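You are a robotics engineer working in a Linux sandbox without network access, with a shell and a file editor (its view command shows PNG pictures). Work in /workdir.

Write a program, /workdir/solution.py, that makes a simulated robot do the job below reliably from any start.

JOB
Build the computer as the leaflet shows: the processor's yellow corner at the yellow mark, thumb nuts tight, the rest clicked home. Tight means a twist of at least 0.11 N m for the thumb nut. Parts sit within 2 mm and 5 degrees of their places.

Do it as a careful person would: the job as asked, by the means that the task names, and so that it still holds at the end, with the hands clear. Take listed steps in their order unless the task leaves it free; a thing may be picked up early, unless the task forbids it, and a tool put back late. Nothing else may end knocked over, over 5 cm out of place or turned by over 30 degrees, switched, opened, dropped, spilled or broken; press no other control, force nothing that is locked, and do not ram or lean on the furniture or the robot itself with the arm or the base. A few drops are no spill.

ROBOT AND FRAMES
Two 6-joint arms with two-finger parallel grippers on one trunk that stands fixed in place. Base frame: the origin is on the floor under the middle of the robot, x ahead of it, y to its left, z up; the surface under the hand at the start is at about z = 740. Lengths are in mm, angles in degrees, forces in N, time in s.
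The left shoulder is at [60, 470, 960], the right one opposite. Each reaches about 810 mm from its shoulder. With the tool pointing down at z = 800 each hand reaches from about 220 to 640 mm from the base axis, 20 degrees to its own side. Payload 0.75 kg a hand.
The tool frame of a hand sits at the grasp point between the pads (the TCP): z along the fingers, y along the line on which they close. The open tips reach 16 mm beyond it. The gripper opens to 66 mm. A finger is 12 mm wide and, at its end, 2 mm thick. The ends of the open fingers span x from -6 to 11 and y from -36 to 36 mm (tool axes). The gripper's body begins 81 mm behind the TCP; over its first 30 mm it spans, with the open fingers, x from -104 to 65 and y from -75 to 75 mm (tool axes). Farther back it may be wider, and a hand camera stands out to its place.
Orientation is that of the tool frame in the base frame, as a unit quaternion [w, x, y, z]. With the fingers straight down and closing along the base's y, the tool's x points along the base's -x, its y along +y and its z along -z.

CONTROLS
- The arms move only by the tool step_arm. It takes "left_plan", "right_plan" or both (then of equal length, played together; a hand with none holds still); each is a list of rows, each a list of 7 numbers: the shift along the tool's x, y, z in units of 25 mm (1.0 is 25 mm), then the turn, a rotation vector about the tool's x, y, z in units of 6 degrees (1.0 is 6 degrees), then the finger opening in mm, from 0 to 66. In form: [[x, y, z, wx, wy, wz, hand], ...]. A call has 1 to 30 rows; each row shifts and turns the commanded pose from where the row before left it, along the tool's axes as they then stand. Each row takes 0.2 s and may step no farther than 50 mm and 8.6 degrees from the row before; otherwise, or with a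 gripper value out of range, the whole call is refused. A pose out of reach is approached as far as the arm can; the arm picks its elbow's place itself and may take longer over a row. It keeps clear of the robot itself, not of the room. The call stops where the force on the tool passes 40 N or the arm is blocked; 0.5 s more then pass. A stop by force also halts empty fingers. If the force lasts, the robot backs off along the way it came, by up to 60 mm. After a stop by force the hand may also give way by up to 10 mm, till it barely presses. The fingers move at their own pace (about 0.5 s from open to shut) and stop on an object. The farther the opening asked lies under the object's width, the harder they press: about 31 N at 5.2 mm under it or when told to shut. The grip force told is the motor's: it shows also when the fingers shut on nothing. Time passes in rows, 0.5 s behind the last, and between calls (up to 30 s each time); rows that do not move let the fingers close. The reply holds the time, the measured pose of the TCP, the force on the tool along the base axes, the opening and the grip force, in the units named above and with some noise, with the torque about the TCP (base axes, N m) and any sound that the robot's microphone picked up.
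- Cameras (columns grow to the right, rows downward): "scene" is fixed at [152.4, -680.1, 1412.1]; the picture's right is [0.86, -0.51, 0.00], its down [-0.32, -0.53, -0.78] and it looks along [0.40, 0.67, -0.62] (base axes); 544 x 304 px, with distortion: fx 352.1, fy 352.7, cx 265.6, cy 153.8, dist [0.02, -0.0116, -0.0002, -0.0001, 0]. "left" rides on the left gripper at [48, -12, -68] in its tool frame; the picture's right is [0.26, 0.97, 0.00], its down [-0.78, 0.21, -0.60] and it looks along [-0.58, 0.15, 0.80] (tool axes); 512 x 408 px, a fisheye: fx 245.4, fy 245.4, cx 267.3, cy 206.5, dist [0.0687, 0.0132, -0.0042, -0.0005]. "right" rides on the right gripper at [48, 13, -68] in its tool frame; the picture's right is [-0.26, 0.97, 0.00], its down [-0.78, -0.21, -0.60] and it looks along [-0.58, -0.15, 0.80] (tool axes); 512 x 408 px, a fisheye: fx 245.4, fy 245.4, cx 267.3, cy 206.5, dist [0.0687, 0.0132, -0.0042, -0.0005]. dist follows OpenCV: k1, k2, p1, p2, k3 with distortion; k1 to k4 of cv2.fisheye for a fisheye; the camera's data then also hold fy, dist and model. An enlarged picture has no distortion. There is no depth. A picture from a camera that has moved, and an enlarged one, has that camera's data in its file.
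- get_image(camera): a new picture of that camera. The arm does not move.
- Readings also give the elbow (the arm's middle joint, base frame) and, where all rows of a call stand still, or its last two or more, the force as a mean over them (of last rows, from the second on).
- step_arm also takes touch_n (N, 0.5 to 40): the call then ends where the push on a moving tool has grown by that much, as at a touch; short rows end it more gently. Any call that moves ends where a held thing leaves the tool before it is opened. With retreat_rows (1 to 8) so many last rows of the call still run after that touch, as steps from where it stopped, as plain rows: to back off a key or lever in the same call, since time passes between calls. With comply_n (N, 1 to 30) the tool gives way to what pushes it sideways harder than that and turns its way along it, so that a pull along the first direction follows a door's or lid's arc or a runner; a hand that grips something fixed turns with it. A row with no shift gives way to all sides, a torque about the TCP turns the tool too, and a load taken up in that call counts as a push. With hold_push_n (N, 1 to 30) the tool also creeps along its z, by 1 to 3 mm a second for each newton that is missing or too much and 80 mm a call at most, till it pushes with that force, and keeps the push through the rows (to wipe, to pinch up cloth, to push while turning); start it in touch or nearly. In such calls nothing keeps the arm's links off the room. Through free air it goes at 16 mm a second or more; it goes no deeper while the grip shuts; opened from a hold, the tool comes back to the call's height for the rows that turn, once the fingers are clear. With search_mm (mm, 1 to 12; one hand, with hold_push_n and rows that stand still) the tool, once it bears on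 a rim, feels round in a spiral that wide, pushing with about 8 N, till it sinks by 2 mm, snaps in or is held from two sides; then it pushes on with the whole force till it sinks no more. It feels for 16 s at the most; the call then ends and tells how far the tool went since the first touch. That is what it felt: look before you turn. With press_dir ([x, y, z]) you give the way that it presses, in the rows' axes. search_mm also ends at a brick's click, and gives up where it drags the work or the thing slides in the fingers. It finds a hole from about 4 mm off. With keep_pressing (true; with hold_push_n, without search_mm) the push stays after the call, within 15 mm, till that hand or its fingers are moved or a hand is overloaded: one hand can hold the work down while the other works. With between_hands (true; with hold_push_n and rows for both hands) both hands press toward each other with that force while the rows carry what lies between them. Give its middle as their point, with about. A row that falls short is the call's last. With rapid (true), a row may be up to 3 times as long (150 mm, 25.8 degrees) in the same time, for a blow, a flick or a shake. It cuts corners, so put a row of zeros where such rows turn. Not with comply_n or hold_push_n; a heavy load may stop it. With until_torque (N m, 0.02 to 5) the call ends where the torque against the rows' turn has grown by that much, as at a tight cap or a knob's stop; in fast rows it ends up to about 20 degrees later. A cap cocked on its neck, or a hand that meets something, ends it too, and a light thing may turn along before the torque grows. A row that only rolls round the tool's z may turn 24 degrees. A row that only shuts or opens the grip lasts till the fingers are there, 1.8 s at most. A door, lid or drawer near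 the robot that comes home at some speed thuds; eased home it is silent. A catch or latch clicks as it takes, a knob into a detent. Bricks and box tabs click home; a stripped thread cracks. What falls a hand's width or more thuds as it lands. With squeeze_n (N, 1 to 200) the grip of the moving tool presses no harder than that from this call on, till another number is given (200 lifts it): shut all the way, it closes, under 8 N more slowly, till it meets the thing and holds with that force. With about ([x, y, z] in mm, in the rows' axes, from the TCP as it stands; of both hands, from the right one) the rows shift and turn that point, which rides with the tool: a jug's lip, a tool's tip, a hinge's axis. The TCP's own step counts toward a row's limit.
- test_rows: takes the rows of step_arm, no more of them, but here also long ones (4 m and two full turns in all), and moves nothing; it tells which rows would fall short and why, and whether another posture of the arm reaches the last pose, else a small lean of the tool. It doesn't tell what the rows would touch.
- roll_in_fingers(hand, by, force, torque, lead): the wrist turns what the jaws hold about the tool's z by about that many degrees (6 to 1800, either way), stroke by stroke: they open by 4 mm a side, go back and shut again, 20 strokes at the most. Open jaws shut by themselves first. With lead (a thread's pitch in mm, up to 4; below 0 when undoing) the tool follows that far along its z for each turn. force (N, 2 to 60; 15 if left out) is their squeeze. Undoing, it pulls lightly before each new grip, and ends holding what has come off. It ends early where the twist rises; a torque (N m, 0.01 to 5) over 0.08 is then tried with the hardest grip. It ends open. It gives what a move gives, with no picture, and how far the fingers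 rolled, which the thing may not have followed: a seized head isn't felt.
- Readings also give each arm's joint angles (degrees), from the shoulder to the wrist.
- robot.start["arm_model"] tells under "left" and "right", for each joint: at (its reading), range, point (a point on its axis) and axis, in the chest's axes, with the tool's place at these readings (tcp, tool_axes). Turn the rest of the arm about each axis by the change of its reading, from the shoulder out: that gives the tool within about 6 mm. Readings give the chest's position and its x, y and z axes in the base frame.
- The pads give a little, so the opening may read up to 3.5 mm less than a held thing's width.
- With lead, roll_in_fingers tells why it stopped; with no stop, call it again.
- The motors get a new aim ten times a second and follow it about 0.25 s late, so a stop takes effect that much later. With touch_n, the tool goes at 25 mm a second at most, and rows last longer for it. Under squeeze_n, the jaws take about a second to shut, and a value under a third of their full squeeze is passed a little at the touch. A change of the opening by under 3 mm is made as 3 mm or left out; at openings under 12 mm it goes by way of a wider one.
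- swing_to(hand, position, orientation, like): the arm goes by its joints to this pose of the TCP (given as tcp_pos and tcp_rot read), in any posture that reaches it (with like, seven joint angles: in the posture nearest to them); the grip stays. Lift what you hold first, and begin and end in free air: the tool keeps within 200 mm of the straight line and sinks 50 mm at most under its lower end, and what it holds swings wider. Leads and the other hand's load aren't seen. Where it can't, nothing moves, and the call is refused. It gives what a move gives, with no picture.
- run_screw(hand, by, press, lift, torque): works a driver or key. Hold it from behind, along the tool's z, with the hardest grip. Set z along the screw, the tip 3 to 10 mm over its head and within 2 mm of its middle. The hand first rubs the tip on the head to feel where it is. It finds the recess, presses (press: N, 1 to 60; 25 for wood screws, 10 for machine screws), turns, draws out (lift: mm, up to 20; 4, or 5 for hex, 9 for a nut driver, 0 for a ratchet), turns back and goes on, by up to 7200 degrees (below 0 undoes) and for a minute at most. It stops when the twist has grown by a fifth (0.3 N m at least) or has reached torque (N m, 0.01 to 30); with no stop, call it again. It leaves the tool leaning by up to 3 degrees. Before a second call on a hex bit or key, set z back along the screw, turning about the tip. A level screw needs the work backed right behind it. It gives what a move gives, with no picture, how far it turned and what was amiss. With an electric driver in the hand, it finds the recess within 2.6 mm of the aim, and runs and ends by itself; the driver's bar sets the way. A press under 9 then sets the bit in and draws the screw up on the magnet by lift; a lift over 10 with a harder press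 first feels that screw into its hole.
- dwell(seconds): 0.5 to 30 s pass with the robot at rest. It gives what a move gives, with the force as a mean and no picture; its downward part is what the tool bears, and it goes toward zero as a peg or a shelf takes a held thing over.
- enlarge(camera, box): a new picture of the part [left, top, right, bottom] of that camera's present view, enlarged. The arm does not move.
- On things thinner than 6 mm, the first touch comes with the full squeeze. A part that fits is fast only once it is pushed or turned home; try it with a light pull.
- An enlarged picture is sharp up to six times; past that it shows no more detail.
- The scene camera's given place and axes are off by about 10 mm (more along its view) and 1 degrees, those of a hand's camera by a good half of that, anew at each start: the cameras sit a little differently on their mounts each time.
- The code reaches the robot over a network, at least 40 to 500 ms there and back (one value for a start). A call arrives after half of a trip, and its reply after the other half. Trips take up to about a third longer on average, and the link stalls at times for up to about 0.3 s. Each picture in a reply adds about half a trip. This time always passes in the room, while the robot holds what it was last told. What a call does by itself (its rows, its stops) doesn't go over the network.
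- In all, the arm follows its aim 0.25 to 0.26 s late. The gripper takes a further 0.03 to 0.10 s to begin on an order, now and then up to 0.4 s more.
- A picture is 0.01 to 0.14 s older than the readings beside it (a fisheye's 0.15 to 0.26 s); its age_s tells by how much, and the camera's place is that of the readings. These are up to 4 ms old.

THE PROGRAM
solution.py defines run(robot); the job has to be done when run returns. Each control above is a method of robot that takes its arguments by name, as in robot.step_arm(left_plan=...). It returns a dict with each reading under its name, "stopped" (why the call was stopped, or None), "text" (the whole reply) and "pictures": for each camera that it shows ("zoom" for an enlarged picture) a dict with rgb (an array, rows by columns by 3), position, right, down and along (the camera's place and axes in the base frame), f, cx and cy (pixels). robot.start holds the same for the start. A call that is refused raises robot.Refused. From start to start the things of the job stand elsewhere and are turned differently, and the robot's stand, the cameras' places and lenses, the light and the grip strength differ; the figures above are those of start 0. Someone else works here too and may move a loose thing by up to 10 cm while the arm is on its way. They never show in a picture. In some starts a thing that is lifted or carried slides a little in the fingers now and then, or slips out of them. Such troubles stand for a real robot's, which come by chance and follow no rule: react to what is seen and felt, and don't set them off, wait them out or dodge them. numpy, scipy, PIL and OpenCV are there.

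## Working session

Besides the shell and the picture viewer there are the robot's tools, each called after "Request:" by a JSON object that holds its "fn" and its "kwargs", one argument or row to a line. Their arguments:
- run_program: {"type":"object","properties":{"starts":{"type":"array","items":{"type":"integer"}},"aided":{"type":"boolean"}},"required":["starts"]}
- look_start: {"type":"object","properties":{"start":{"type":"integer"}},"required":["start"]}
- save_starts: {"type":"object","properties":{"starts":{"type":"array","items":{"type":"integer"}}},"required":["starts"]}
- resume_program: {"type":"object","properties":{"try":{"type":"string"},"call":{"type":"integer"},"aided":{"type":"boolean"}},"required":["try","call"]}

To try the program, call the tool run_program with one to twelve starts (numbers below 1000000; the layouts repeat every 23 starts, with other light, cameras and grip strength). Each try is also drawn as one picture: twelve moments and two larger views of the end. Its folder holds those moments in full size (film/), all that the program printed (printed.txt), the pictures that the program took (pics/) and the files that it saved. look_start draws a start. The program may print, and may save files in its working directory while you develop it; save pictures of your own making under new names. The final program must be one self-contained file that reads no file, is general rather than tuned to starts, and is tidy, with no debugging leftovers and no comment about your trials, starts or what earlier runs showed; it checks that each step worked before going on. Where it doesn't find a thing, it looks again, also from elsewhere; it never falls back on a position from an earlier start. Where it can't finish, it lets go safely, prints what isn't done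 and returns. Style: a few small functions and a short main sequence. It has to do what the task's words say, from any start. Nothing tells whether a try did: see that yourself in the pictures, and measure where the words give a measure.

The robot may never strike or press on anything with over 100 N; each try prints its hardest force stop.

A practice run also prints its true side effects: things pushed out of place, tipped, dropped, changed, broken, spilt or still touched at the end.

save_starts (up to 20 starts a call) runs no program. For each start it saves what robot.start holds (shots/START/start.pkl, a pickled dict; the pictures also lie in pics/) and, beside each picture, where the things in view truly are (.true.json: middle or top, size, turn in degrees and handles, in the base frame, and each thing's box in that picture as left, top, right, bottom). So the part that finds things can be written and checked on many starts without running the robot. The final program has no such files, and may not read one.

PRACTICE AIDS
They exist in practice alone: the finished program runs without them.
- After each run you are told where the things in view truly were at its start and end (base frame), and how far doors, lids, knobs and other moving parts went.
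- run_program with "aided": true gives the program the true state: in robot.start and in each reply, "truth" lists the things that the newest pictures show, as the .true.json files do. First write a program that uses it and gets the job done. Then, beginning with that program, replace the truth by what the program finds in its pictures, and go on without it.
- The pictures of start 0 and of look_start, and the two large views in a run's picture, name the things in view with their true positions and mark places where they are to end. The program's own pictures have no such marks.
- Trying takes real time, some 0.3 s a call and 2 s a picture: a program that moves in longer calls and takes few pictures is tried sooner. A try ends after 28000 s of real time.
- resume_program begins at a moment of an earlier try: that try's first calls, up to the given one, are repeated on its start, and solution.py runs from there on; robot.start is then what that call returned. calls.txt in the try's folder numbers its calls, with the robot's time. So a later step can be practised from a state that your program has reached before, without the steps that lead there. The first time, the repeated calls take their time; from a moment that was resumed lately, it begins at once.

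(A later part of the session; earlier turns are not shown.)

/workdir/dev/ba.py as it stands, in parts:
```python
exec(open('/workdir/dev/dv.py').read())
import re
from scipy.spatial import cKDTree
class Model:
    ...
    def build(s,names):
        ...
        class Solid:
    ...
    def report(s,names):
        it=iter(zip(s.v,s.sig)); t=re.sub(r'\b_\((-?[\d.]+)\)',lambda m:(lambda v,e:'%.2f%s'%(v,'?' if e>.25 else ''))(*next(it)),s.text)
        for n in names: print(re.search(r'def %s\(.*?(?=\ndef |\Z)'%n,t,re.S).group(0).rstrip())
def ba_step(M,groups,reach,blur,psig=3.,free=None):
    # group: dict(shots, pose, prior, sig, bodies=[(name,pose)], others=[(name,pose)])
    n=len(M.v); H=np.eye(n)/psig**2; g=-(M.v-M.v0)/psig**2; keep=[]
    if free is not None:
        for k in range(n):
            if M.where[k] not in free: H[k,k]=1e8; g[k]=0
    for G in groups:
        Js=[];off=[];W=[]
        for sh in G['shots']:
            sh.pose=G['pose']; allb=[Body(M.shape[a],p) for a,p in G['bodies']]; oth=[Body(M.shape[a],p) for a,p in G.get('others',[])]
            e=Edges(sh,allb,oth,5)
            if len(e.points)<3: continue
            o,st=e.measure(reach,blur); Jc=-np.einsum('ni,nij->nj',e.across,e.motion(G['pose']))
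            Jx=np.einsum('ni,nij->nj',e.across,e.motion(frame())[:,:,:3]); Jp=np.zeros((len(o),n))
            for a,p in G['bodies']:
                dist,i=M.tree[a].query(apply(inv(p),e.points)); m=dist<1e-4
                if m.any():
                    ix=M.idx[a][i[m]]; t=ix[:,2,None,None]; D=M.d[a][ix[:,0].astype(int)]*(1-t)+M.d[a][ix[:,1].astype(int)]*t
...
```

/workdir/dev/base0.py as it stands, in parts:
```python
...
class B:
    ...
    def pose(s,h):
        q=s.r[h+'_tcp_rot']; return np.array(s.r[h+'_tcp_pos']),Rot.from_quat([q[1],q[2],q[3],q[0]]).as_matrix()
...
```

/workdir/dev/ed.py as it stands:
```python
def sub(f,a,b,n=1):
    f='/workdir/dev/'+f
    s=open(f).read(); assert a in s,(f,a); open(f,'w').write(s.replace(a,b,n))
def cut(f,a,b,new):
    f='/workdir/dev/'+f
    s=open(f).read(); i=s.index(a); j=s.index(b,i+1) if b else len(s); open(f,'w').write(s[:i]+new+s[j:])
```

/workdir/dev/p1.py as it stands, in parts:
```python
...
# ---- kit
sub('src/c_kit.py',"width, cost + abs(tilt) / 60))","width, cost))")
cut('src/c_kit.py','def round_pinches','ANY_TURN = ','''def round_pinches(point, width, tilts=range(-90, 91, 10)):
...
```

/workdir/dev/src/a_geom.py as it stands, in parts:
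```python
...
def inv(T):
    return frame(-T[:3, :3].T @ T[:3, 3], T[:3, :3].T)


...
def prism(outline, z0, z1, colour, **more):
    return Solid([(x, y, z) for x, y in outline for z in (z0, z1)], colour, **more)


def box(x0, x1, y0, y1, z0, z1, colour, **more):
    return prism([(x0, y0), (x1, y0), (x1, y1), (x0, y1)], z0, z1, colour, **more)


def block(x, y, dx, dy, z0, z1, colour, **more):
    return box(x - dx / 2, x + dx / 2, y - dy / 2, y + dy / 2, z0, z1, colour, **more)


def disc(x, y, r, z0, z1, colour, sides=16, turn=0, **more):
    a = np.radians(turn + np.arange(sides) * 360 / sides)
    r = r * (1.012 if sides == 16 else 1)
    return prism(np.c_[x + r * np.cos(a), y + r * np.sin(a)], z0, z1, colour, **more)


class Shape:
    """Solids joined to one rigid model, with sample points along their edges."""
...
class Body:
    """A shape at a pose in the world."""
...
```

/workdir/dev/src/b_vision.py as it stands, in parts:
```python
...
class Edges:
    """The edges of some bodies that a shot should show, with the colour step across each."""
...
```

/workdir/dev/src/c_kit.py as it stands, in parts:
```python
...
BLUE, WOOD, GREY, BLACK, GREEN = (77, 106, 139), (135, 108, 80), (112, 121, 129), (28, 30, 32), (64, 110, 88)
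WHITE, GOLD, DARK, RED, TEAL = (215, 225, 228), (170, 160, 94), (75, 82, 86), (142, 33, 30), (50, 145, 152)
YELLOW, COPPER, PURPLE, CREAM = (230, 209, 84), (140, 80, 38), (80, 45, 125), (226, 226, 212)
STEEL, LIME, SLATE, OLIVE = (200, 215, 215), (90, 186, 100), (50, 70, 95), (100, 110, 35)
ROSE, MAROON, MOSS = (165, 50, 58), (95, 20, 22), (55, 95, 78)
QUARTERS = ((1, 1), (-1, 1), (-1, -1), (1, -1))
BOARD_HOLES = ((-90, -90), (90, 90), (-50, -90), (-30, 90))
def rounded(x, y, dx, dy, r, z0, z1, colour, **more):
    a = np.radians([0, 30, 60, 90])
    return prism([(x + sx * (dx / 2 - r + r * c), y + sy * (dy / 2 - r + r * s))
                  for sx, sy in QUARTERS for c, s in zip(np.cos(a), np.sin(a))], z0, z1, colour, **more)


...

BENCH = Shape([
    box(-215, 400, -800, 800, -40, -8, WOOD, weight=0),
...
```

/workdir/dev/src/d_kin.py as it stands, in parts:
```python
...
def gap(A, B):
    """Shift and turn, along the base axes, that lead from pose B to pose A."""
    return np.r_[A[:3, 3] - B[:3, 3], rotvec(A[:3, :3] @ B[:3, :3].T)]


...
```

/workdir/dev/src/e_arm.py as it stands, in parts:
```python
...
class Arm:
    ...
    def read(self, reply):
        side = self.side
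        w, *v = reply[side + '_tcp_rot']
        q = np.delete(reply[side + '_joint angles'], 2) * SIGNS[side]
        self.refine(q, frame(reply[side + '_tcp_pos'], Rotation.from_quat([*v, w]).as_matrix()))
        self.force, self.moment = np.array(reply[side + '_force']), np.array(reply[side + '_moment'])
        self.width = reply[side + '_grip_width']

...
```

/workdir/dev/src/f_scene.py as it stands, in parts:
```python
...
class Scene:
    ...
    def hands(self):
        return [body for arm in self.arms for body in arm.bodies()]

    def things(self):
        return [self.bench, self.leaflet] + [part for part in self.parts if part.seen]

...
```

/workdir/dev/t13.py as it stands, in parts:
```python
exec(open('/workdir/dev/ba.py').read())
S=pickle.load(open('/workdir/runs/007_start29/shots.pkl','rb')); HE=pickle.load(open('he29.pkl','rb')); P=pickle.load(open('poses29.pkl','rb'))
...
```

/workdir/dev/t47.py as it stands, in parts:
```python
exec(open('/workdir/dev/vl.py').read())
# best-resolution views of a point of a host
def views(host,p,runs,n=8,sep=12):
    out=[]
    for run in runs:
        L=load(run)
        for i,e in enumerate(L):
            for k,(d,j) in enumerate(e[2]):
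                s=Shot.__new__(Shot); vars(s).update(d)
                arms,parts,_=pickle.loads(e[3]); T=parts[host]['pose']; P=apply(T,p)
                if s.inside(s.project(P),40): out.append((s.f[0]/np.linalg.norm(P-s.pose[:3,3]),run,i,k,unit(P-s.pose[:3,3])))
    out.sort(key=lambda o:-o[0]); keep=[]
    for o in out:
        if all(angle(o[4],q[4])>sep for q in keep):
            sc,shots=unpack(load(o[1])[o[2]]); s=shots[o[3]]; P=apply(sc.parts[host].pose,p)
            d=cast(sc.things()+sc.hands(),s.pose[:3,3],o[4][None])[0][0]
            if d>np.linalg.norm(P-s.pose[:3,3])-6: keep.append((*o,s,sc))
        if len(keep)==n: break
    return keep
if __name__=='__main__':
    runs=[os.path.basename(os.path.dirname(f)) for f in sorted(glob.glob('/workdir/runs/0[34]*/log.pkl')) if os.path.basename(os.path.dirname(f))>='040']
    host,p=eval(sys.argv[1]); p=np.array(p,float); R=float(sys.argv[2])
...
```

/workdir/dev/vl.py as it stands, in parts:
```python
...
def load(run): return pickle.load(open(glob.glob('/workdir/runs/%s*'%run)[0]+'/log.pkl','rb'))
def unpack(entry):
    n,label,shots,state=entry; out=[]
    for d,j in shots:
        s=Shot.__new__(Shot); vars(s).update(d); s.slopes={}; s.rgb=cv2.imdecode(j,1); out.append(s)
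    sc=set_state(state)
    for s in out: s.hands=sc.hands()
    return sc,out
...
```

View /workdir/v/a.png

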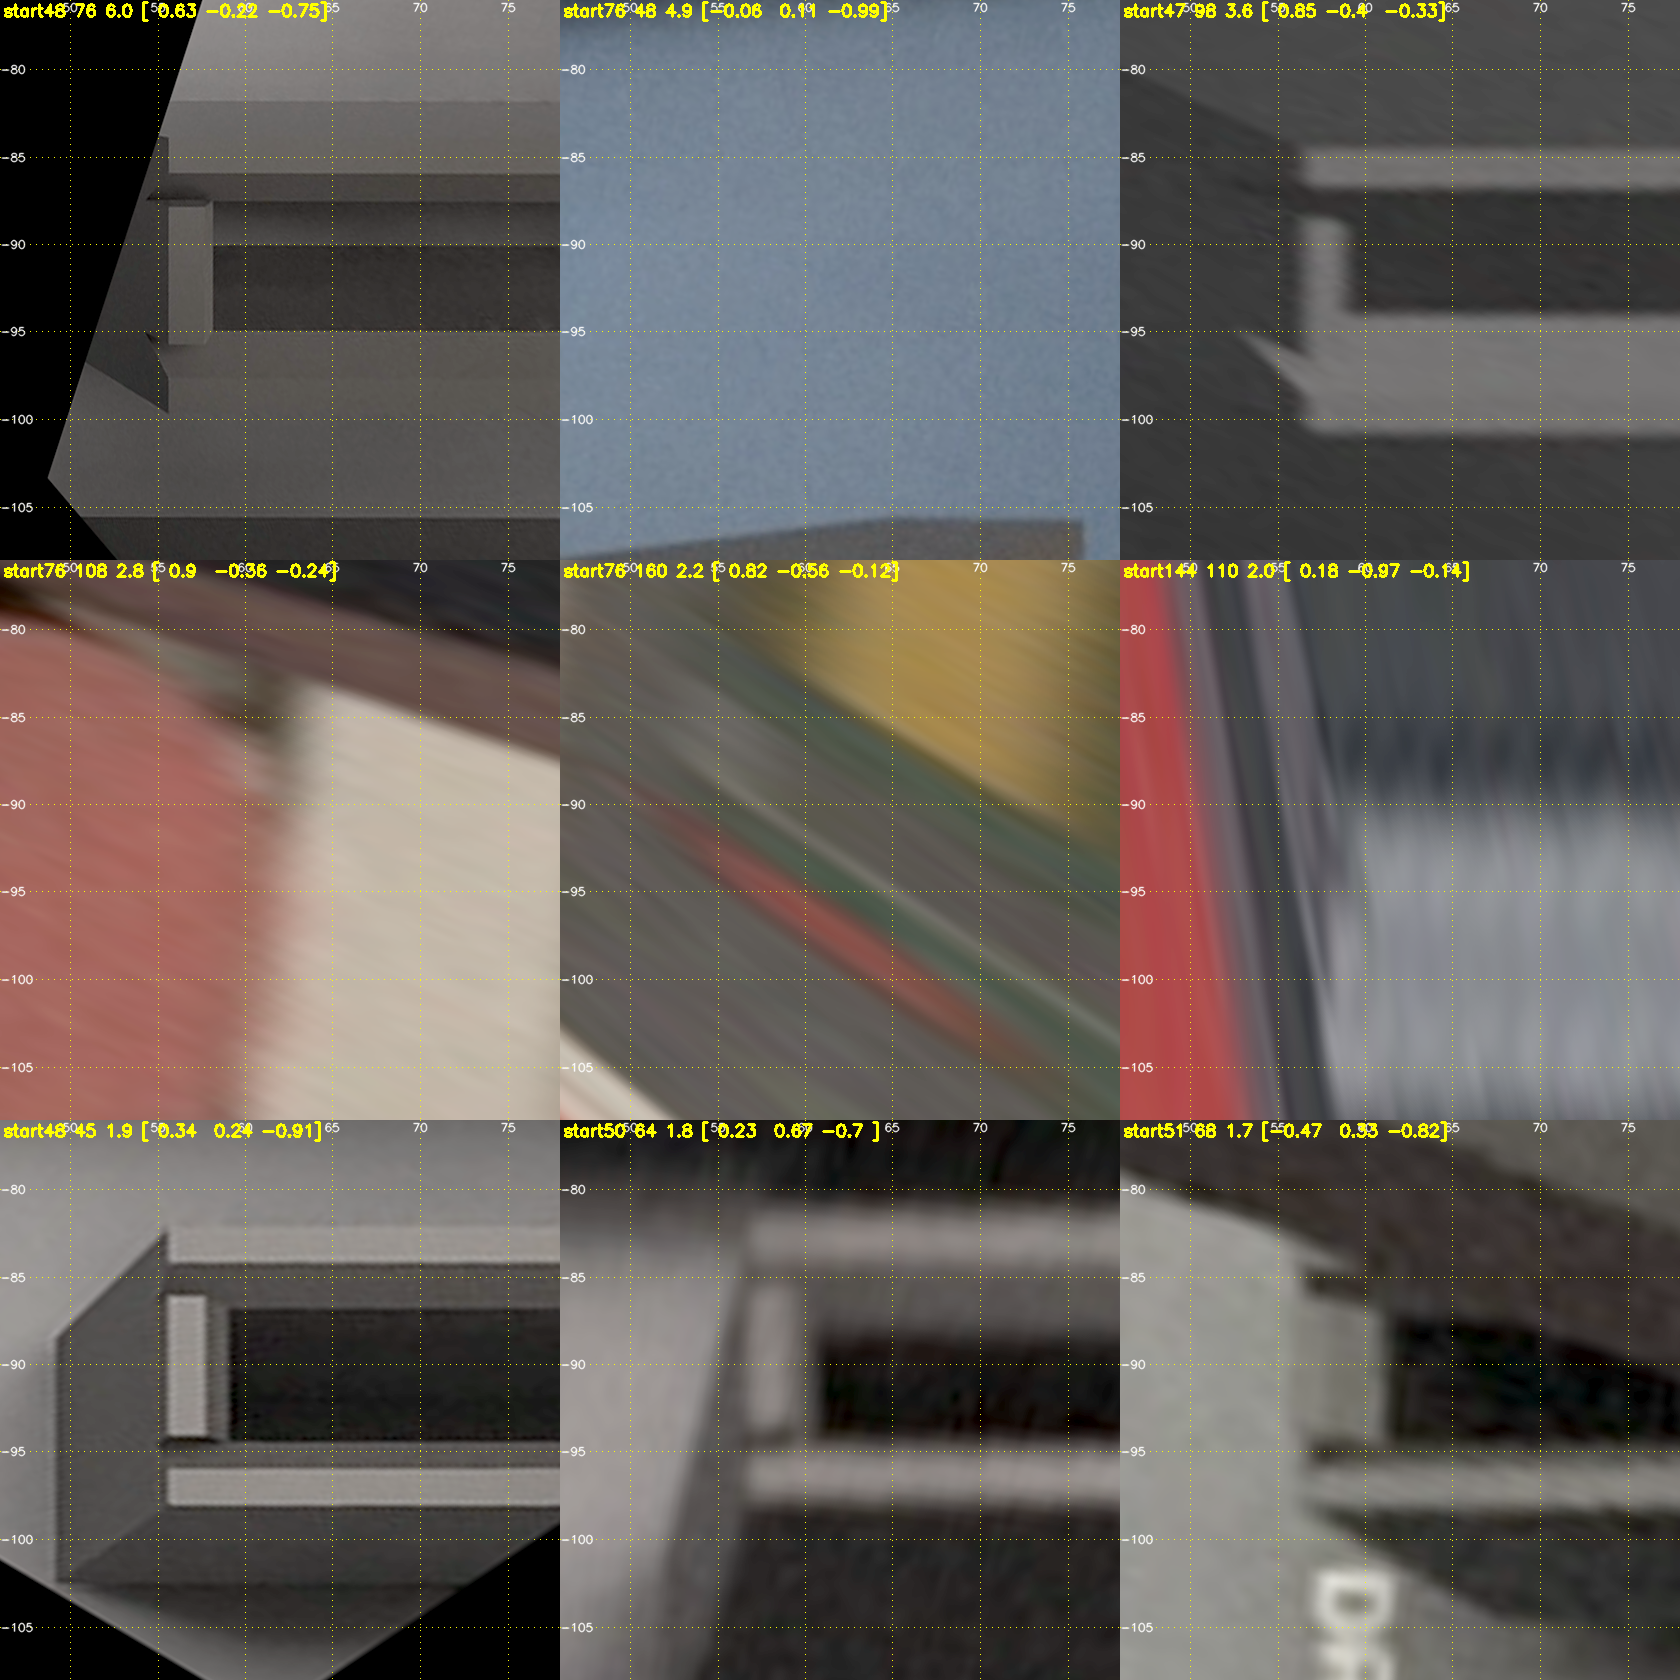

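```bash
cd /workdir/dev; sed -i 's/if all(angle(o\[4\],q\[4\])>sep for q in keep):/if o[4][2]<-.5 and not (o[1]=="041_start76" and o[2]>30) and all(angle(o[4],q[4])>sep for q in keep):/' t47.py; rm -f /workdir/v/a.png; python t47.py '1,(-33,-65,8.8)' 9; cp ../v/a.png ../v/b.png;  python t47.py '1,(-52,-26,8.8)' 9
```

```text
(no output)
```

View /workdir/v/b.png

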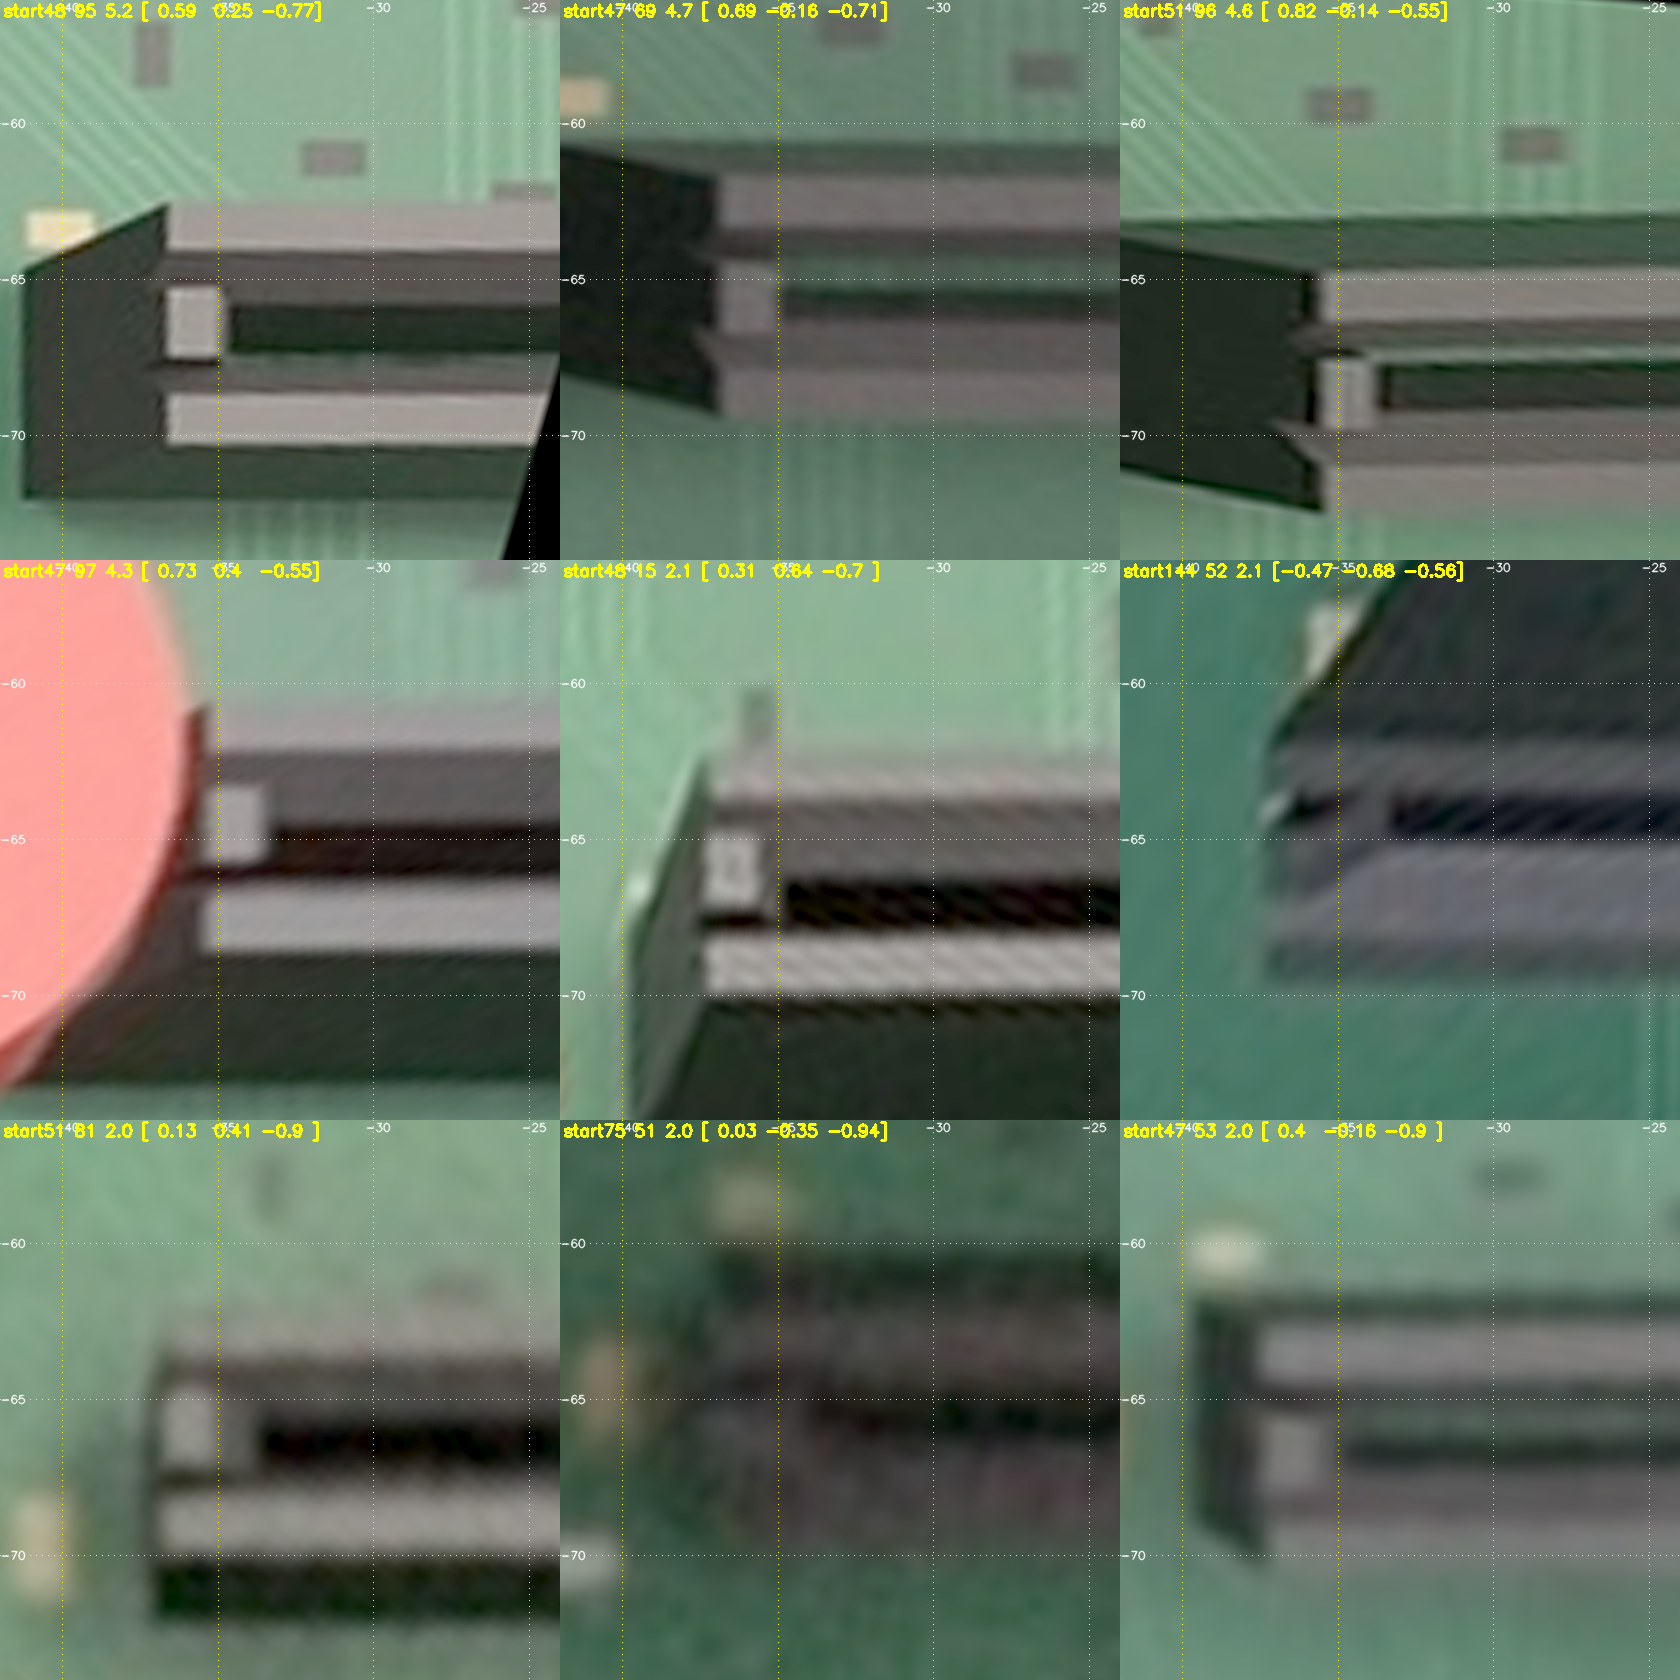

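View /workdir/v/a.png

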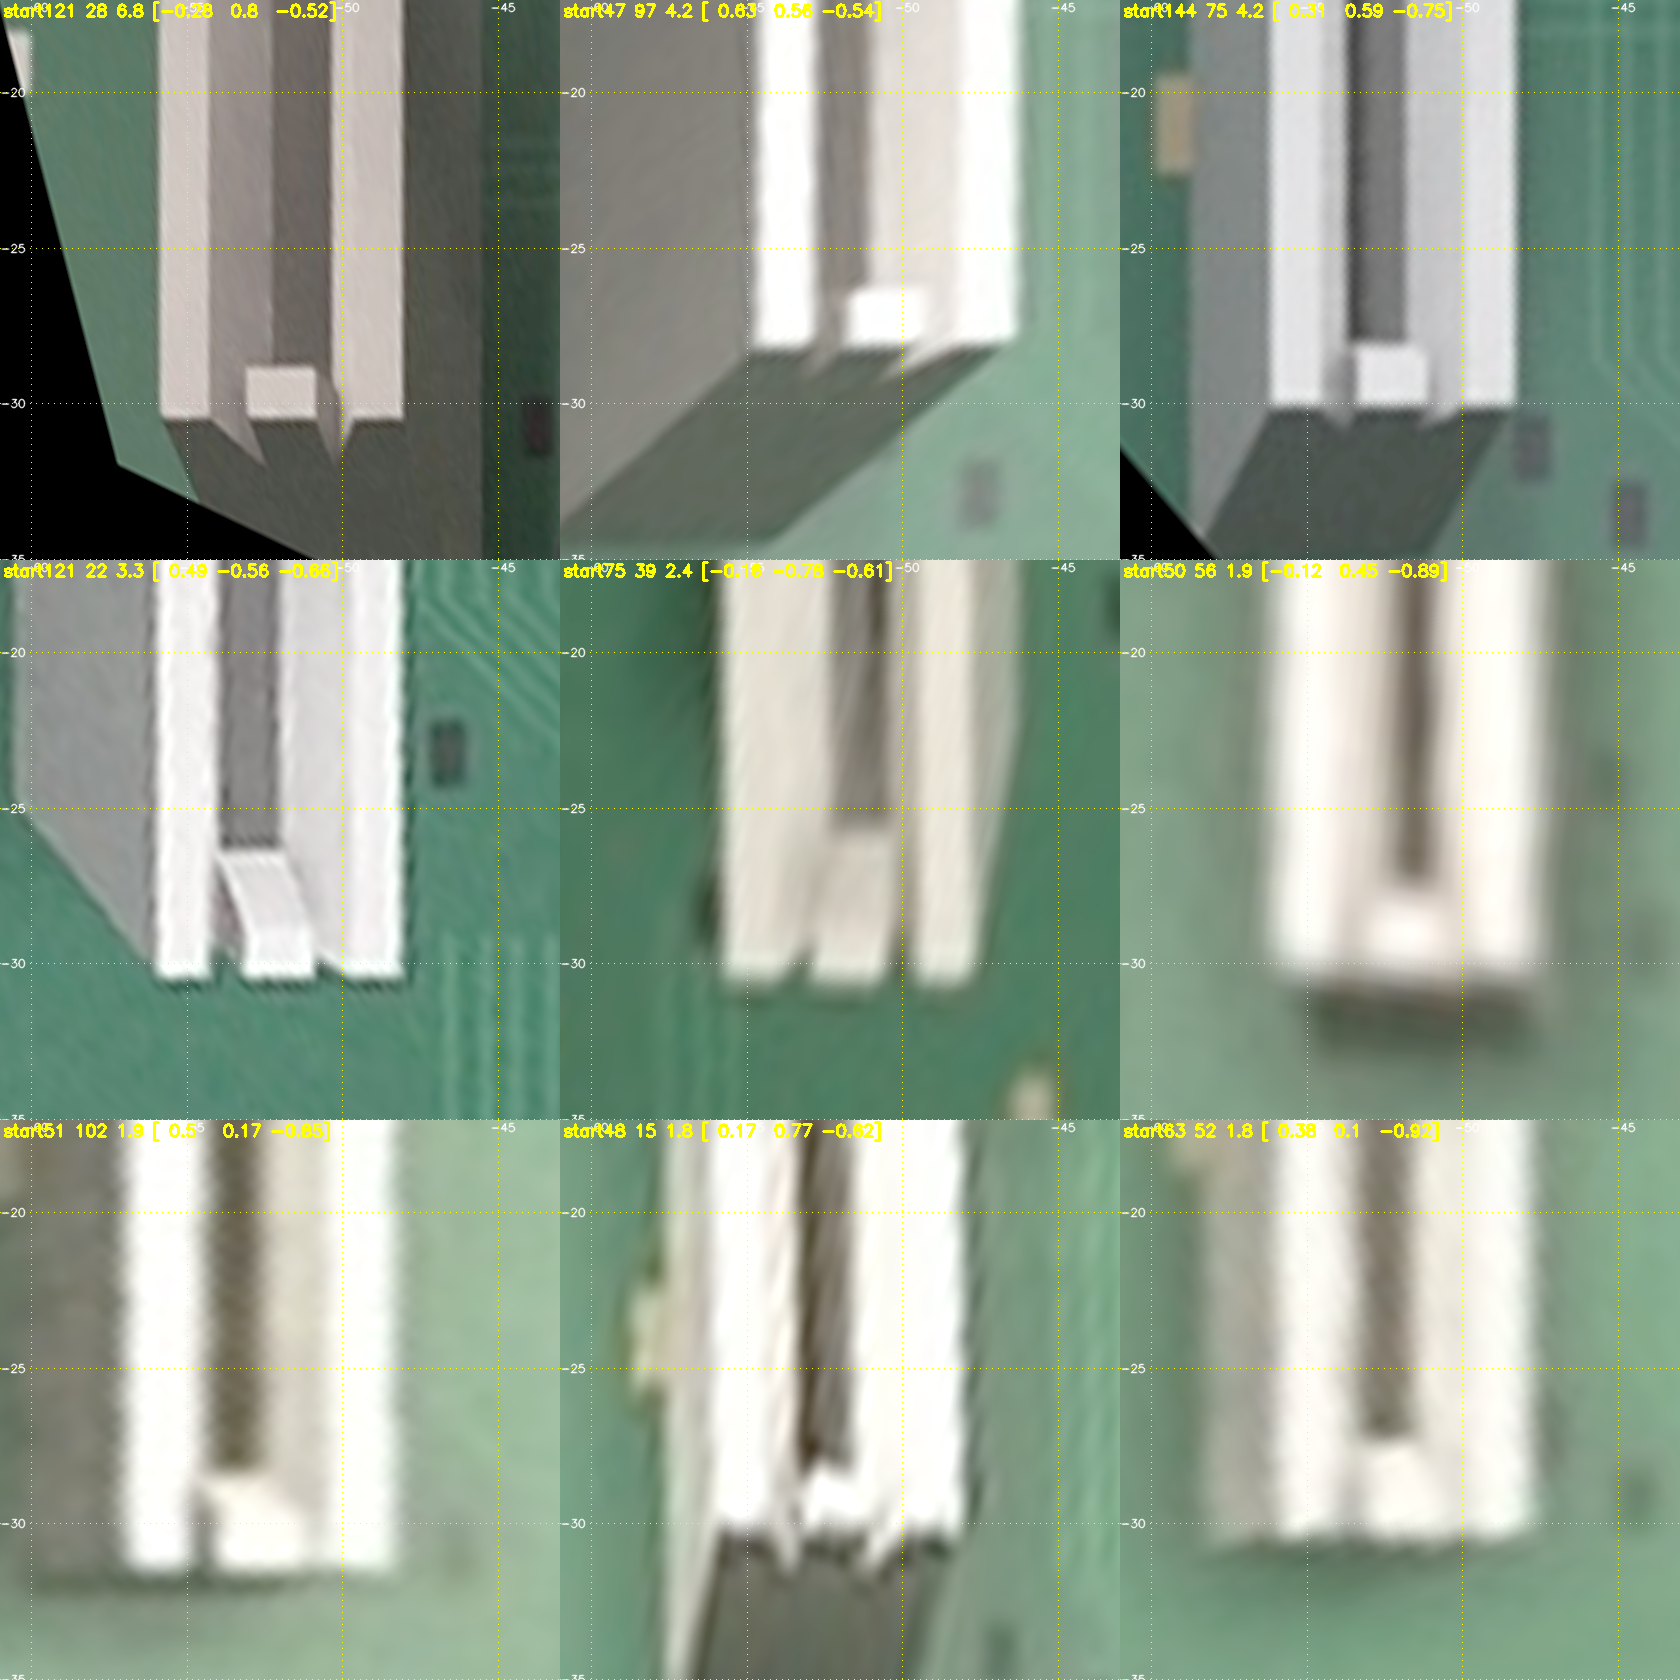

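```bash
cd /workdir/dev; cp -r src src_bak4; python - <<'E'
from ed import *
sub('src/c_kit.py','''BENCH = Shape([''','''def socket(x, y, dx, dy, wall, bevel, z0, z1, colour, **more):
    """Four walls round a slot, each with a bevel at its mouth."""
    walls = []
    for axis, sign in product((0, 1), (1, -1)):
        out, half = (dx / 2, dy / 2)[axis], (dy / 2, dx / 2)[axis]
        profile = ((out, z0), (out, z1), (out - wall + bevel, z1), (out - wall, z1 - 1.4 * bevel), (out - wall, z0))
        half -= wall * (out > half)
        walls.append(Solid([(*np.add((x, y), (sign * u, v)[::1 - 2 * axis]), z) for u, z in profile for v in (half, -half)],
                           colour, **more))
    return walls


BENCH = Shape([''')
E
cat > kit_p5.py <<'E'
ASH=(85,86,92)
def plate():
    a,b,c,d,e=_(78.6),_(15.6),_(4.0),_(2.0),_(32.0); t=_(9.6); r=_(5.45); sr,sz=_(2.35),_(26.5)
    return [rounded(_(45), _(0), _(220), _(300), _(7.7), 0, t, GREY, side=DARK),
    *[disc(45 + x, 40 + y, r, t, 18, (225, 215, 140), sides=6, side=(95, 82, 45)) for x, y in BOARD_HOLES],
    *[disc(45 + x, 40 + y, sr, 18, sz, STEEL, weight=0.5) for x, y in BOARD_HOLES[:2]],
    *[disc(45 + x, 40 + y, 2.2, 18, 24, GREY, weight=0) for x, y in BOARD_HOLES[2:]],
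    disc(_(-30), _(-110), _(13.9), t, _(28), DARK, side=BLACK), disc(_(-30), _(-110), _(9.5), 28, _(28.1), (8, 8, 8)),
    *socket(_(95), _(-92), a, b, c, d, t, e, GREY, side=BLACK, weight=0.5),*socket(_(95), _(-126), a, b, c, d, t, e, GREY, side=BLACK, weight=0.5)]
def board():
    t=_(2.0); w,wall,bev,h=_(7.8),_(2.8),_(1.2),_(8.8); L=_(134.8); cr,ch,cx,cy=_(3.1),_(9.6),_(88.),_(-22.); pr,ph=_(4.5),_(13.8); r1,r2=_(5.7),_(2.85)
    return [block(_(0), _(0), _(200), _(200), _(0), t, GREEN),
    block(_(42), _(12), _(38.3), _(38.3), 2, _(3.8), GOLD), *guides(_(42), _(12), _(38.6), _(38.6), _(8.3), _(8.3), _(3), 2, _(7)),
    block(_(-16), _(25), _(22.4), _(72.4), 2, _(4), DARK), *guides(_(-16), _(25), _(22.6), _(72.6), _(3), _(26.3), _(3), 2, _(7)),
    prism([(_(10.8), _(31.4)), (_(10.8), _(43.3)), (_(22.7), _(43.3))], 2, 2.1, YELLOW),
    block(_(-84), _(-50), _(27.7), _(29.2), t, _(6.3), GREY, side=BLACK),
    *socket(_(-88), _(46.5), w, _(31.8), wall,bev,t, h, WHITE,side=DARK,weight=0.5), *socket(_(-52), _(16), w, _(92.8), wall,bev,t,h, WHITE,side=DARK,weight=0.5),
    *socket(_(31), _(-65), L, w,wall,bev,t,h, ASH,side=BLACK, weight=0.3),*socket(_(31), _(-87), L, w,wall,bev,t,h, ASH,side=BLACK, weight=0.3),
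    box(_(-14.8), _(75), _(76.2), _(100), t, _(29.2), STEEL, side=MOSS),
    *[disc(42, y, pr, t, ph, WHITE, side=MOSS, weight=0.5) for y in (-40, 64)],
    *[disc(42, y, 2, 13.8, 25, STEEL, weight=0) for y in (-40, 64)],
    *[disc(cx, 12 * k +cy, cr, t, ch, WHITE, side=MOSS) for k in range(7)],
    *[disc(x, y, r, 2, z, colour) for x, y in BOARD_HOLES for r, z, colour in ((r1, 2.1, WHITE), (r2, 2.2, BLACK))]]
E
cat > t48.py <<'E'
exec(open('/workdir/dev/vl.py').read())
_t=open('/workdir/dev/ba.py').read()
_t=_t[_t.index('import re'):_t.index('def tcp')].replace("oth=[Body(M.shape[a],p) for a,p in G.get('others',[])]","oth=G['others']")
exec(_t)
def guides(x, y, dx, dy, lx, ly, wall, z0, z1):
    walls = []
    for sx, sy in QUARTERS:
        px, py = x + sx * dx / 2, y + sy * dy / 2
        walls += [box(px, px + sx * wall, py - sy * ly, py + sy * wall, z0, z1, DARK, side=BLACK, weight=0.5),
                  box(px - sx * lx, px, py, py + sy * wall, z0, z1, DARK, side=BLACK, weight=0.5)]
    return walls
name=sys.argv[1]; k={'plate':0,'board':1}[name]
runs=[os.path.basename(os.path.dirname(f)) for f in sorted(glob.glob('/workdir/runs/0[34]*/log.pkl')) if os.path.basename(os.path.dirname(f))>='040']
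groups=[]
for run in runs:
    L=load(run); seen=[]
    for i,e in enumerate(L):
        if not e[2] or (run=='041_start76' and e[0]>290): continue
        sc,shots=unpack(e); part=sc.parts[k]; cam=inv(part.pose)@shots[0].pose
        if any(np.linalg.norm(gap(cam,c)*[1,1,1,3,3,3])<25 for c in seen): continue
        oth=sc.hands()+[b for b in sc.things() if b is not part]
        if np.linalg.norm(shots[0].pose[:3,3]-part.middle)>380: continue
        n=sum(len(Edges(s,[part],oth,5).points) for s in shots)
        if n<350: continue
        seen.append(cam)
        groups.append(dict(shots=shots,pose=shots[0].pose,prior=shots[0].pose,sig=[2,2,2,.6,.6,.6],bodies=[(name,part.pose)],others=oth,tag=(run,i)))
print(len(groups)); groups=groups[::max(1,len(groups)//110)]
M=Model('/workdir/dev/kit_p5.py')
for it,(reach,blur,free) in enumerate([(6,1.3,[]),(4,1,[]),(3,.9,[name]),(3,.9,[name]),(2.5,.9,[name]),(2.5,.9,[name])]):
    M.build([name]); print(ba_step(M,groups,reach,blur,1.5,free),flush=True)
M.report([name])
E
(time python t48.py plate) > o1.txt 2>&1 & (time python t48.py board) > o2.txt 2>&1; wait; cat o1.txt o2.txt
```

```text
68
(np.float64(1.0065612400320007e-05), np.float64(0.7395196848524286))
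(np.float64(7.99354129655441e-06), np.float64(0.8131726204730658))
(np.float64(1.4351068888124832), np.float64(0.888880204938208))
(np.float64(0.4182994995162861), np.float64(0.8946931481084153))
(np.float64(0.1210422079792596), np.float64(0.9162530622030307))
(np.float64(0.03271836792551567), np.float64(0.9166805125285441))
def plate():
    a,b,c,d,e=78.82,15.77,3.80,1.62,31.65; t=9.76; r=5.62; sr,sz=2.41,27.38
    return [rounded(45.08, -1.19, 219.43, 300.09, 8.04, 0, t, GREY, side=DARK),
    *[disc(45 + x, 40 + y, r, t, 18, (225, 215, 140), sides=6, side=(95, 82, 45)) for x, y in BOARD_HOLES],
    *[disc(45 + x, 40 + y, sr, 18, sz, STEEL, weight=0.5) for x, y in BOARD_HOLES[:2]],
    *[disc(45 + x, 40 + y, 2.2, 18, 24, GREY, weight=0) for x, y in BOARD_HOLES[2:]],
    disc(-29.72, -111.59, 13.90, t, 27.83, DARK, side=BLACK), disc(-29.73, -111.50, 9.63, 28, 27.99, (8, 8, 8)),
    *socket(95.40, -93.97, a, b, c, d, t, e, GREY, side=BLACK, weight=0.5),*socket(95.52, -127.88, a, b, c, d, t, e, GREY, side=BLACK, weight=0.5)]

real	0m37.012s
user	0m30.752s
sys	0m0.416s
210
(np.float64(2.5905953125732046e-05), np.float64(0.6962191857701395))
(np.float64(1.180767865630324e-05), np.float64(0.7706672805739916))
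(np.float64(1.85499038150099), np.float64(0.8687535194073254))
(np.float64(0.443709297248692), np.float64(0.8771070268722488))
(np.float64(0.06556415487461588), np.float64(0.9064357038541482))
(np.float64(0.04863005901350248), np.float64(0.9067099861952792))
def board():
    t=1.98; w,wall,bev,h=7.93,2.99,1.04,8.55; L=134.32; cr,ch,cx,cy=3.03,9.61,88.04,-21.92; pr,ph=4.50,13.72; r1,r2=5.67,2.98
    return [block(-0.13, -0.03, 200.02, 200.30, 0.08, t, GREEN),
    block(42.04, 12.09, 38.13, 38.08, 2, 3.74, GOLD), *guides(42.00, 12.07, 38.58, 38.60, 8.29, 8.32, 2.76, 2, 6.73),
    block(-15.89, 25.07, 20.35, 70.07, 2, 3.66, DARK), *guides(-16.02, 25.06, 21.83, 71.90, 1.84, 26.87, 2.35, 2, 7.05),
    prism([(10.52, 31.18), (10.70, 43.35), (22.72, 43.42)], 2, 2.1, YELLOW),
    block(-83.99, -49.99, 27.23, 29.30, t, 6.14, GREY, side=BLACK),
    *socket(-88.05, 46.40, w, 31.68, wall,bev,t, h, WHITE,side=DARK,weight=0.5), *socket(-52.00, 16.00, w, 92.61, wall,bev,t,h, WHITE,side=DARK,weight=0.5),
    *socket(30.03, -65.83, L, w,wall,bev,t,h, ASH,side=BLACK, weight=0.3),*socket(30.03, -87.84, L, w,wall,bev,t,h, ASH,side=BLACK, weight=0.3),
    box(-14.79, 74.87, 76.28, 99.71, t, 29.08, STEEL, side=MOSS),
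    *[disc(42, y, pr, t, ph, WHITE, side=MOSS, weight=0.5) for y in (-40, 64)],
    *[disc(42, y, 2, 13.8, 25, STEEL, weight=0) for y in (-40, 64)],
    *[disc(cx, 12 * k +cy, cr, t, ch, WHITE, side=MOSS) for k in range(7)],
    *[disc(x, y, r, 2, z, colour) for x, y in BOARD_HOLES for r, z, colour in ((r1, 2.1, WHITE), (r2, 2.2, BLACK))]]

real	1m18.161s
user	2m2.439s
sys	0m0.795s
```

```bash
cd /workdir/dev; rm -f /workdir/v/a.png; python t47.py '1,(-16,-5,7)' 18; ls ../runs/040_start121/pics | head -5; ls ../runs/*/pics/*true* | head -3
```

```text
000_left.json
000_left.png
000_right.json
000_right.png
000_scene.jsonls: cannot access '../runs/*/pics/*true*': No such file or directory
```

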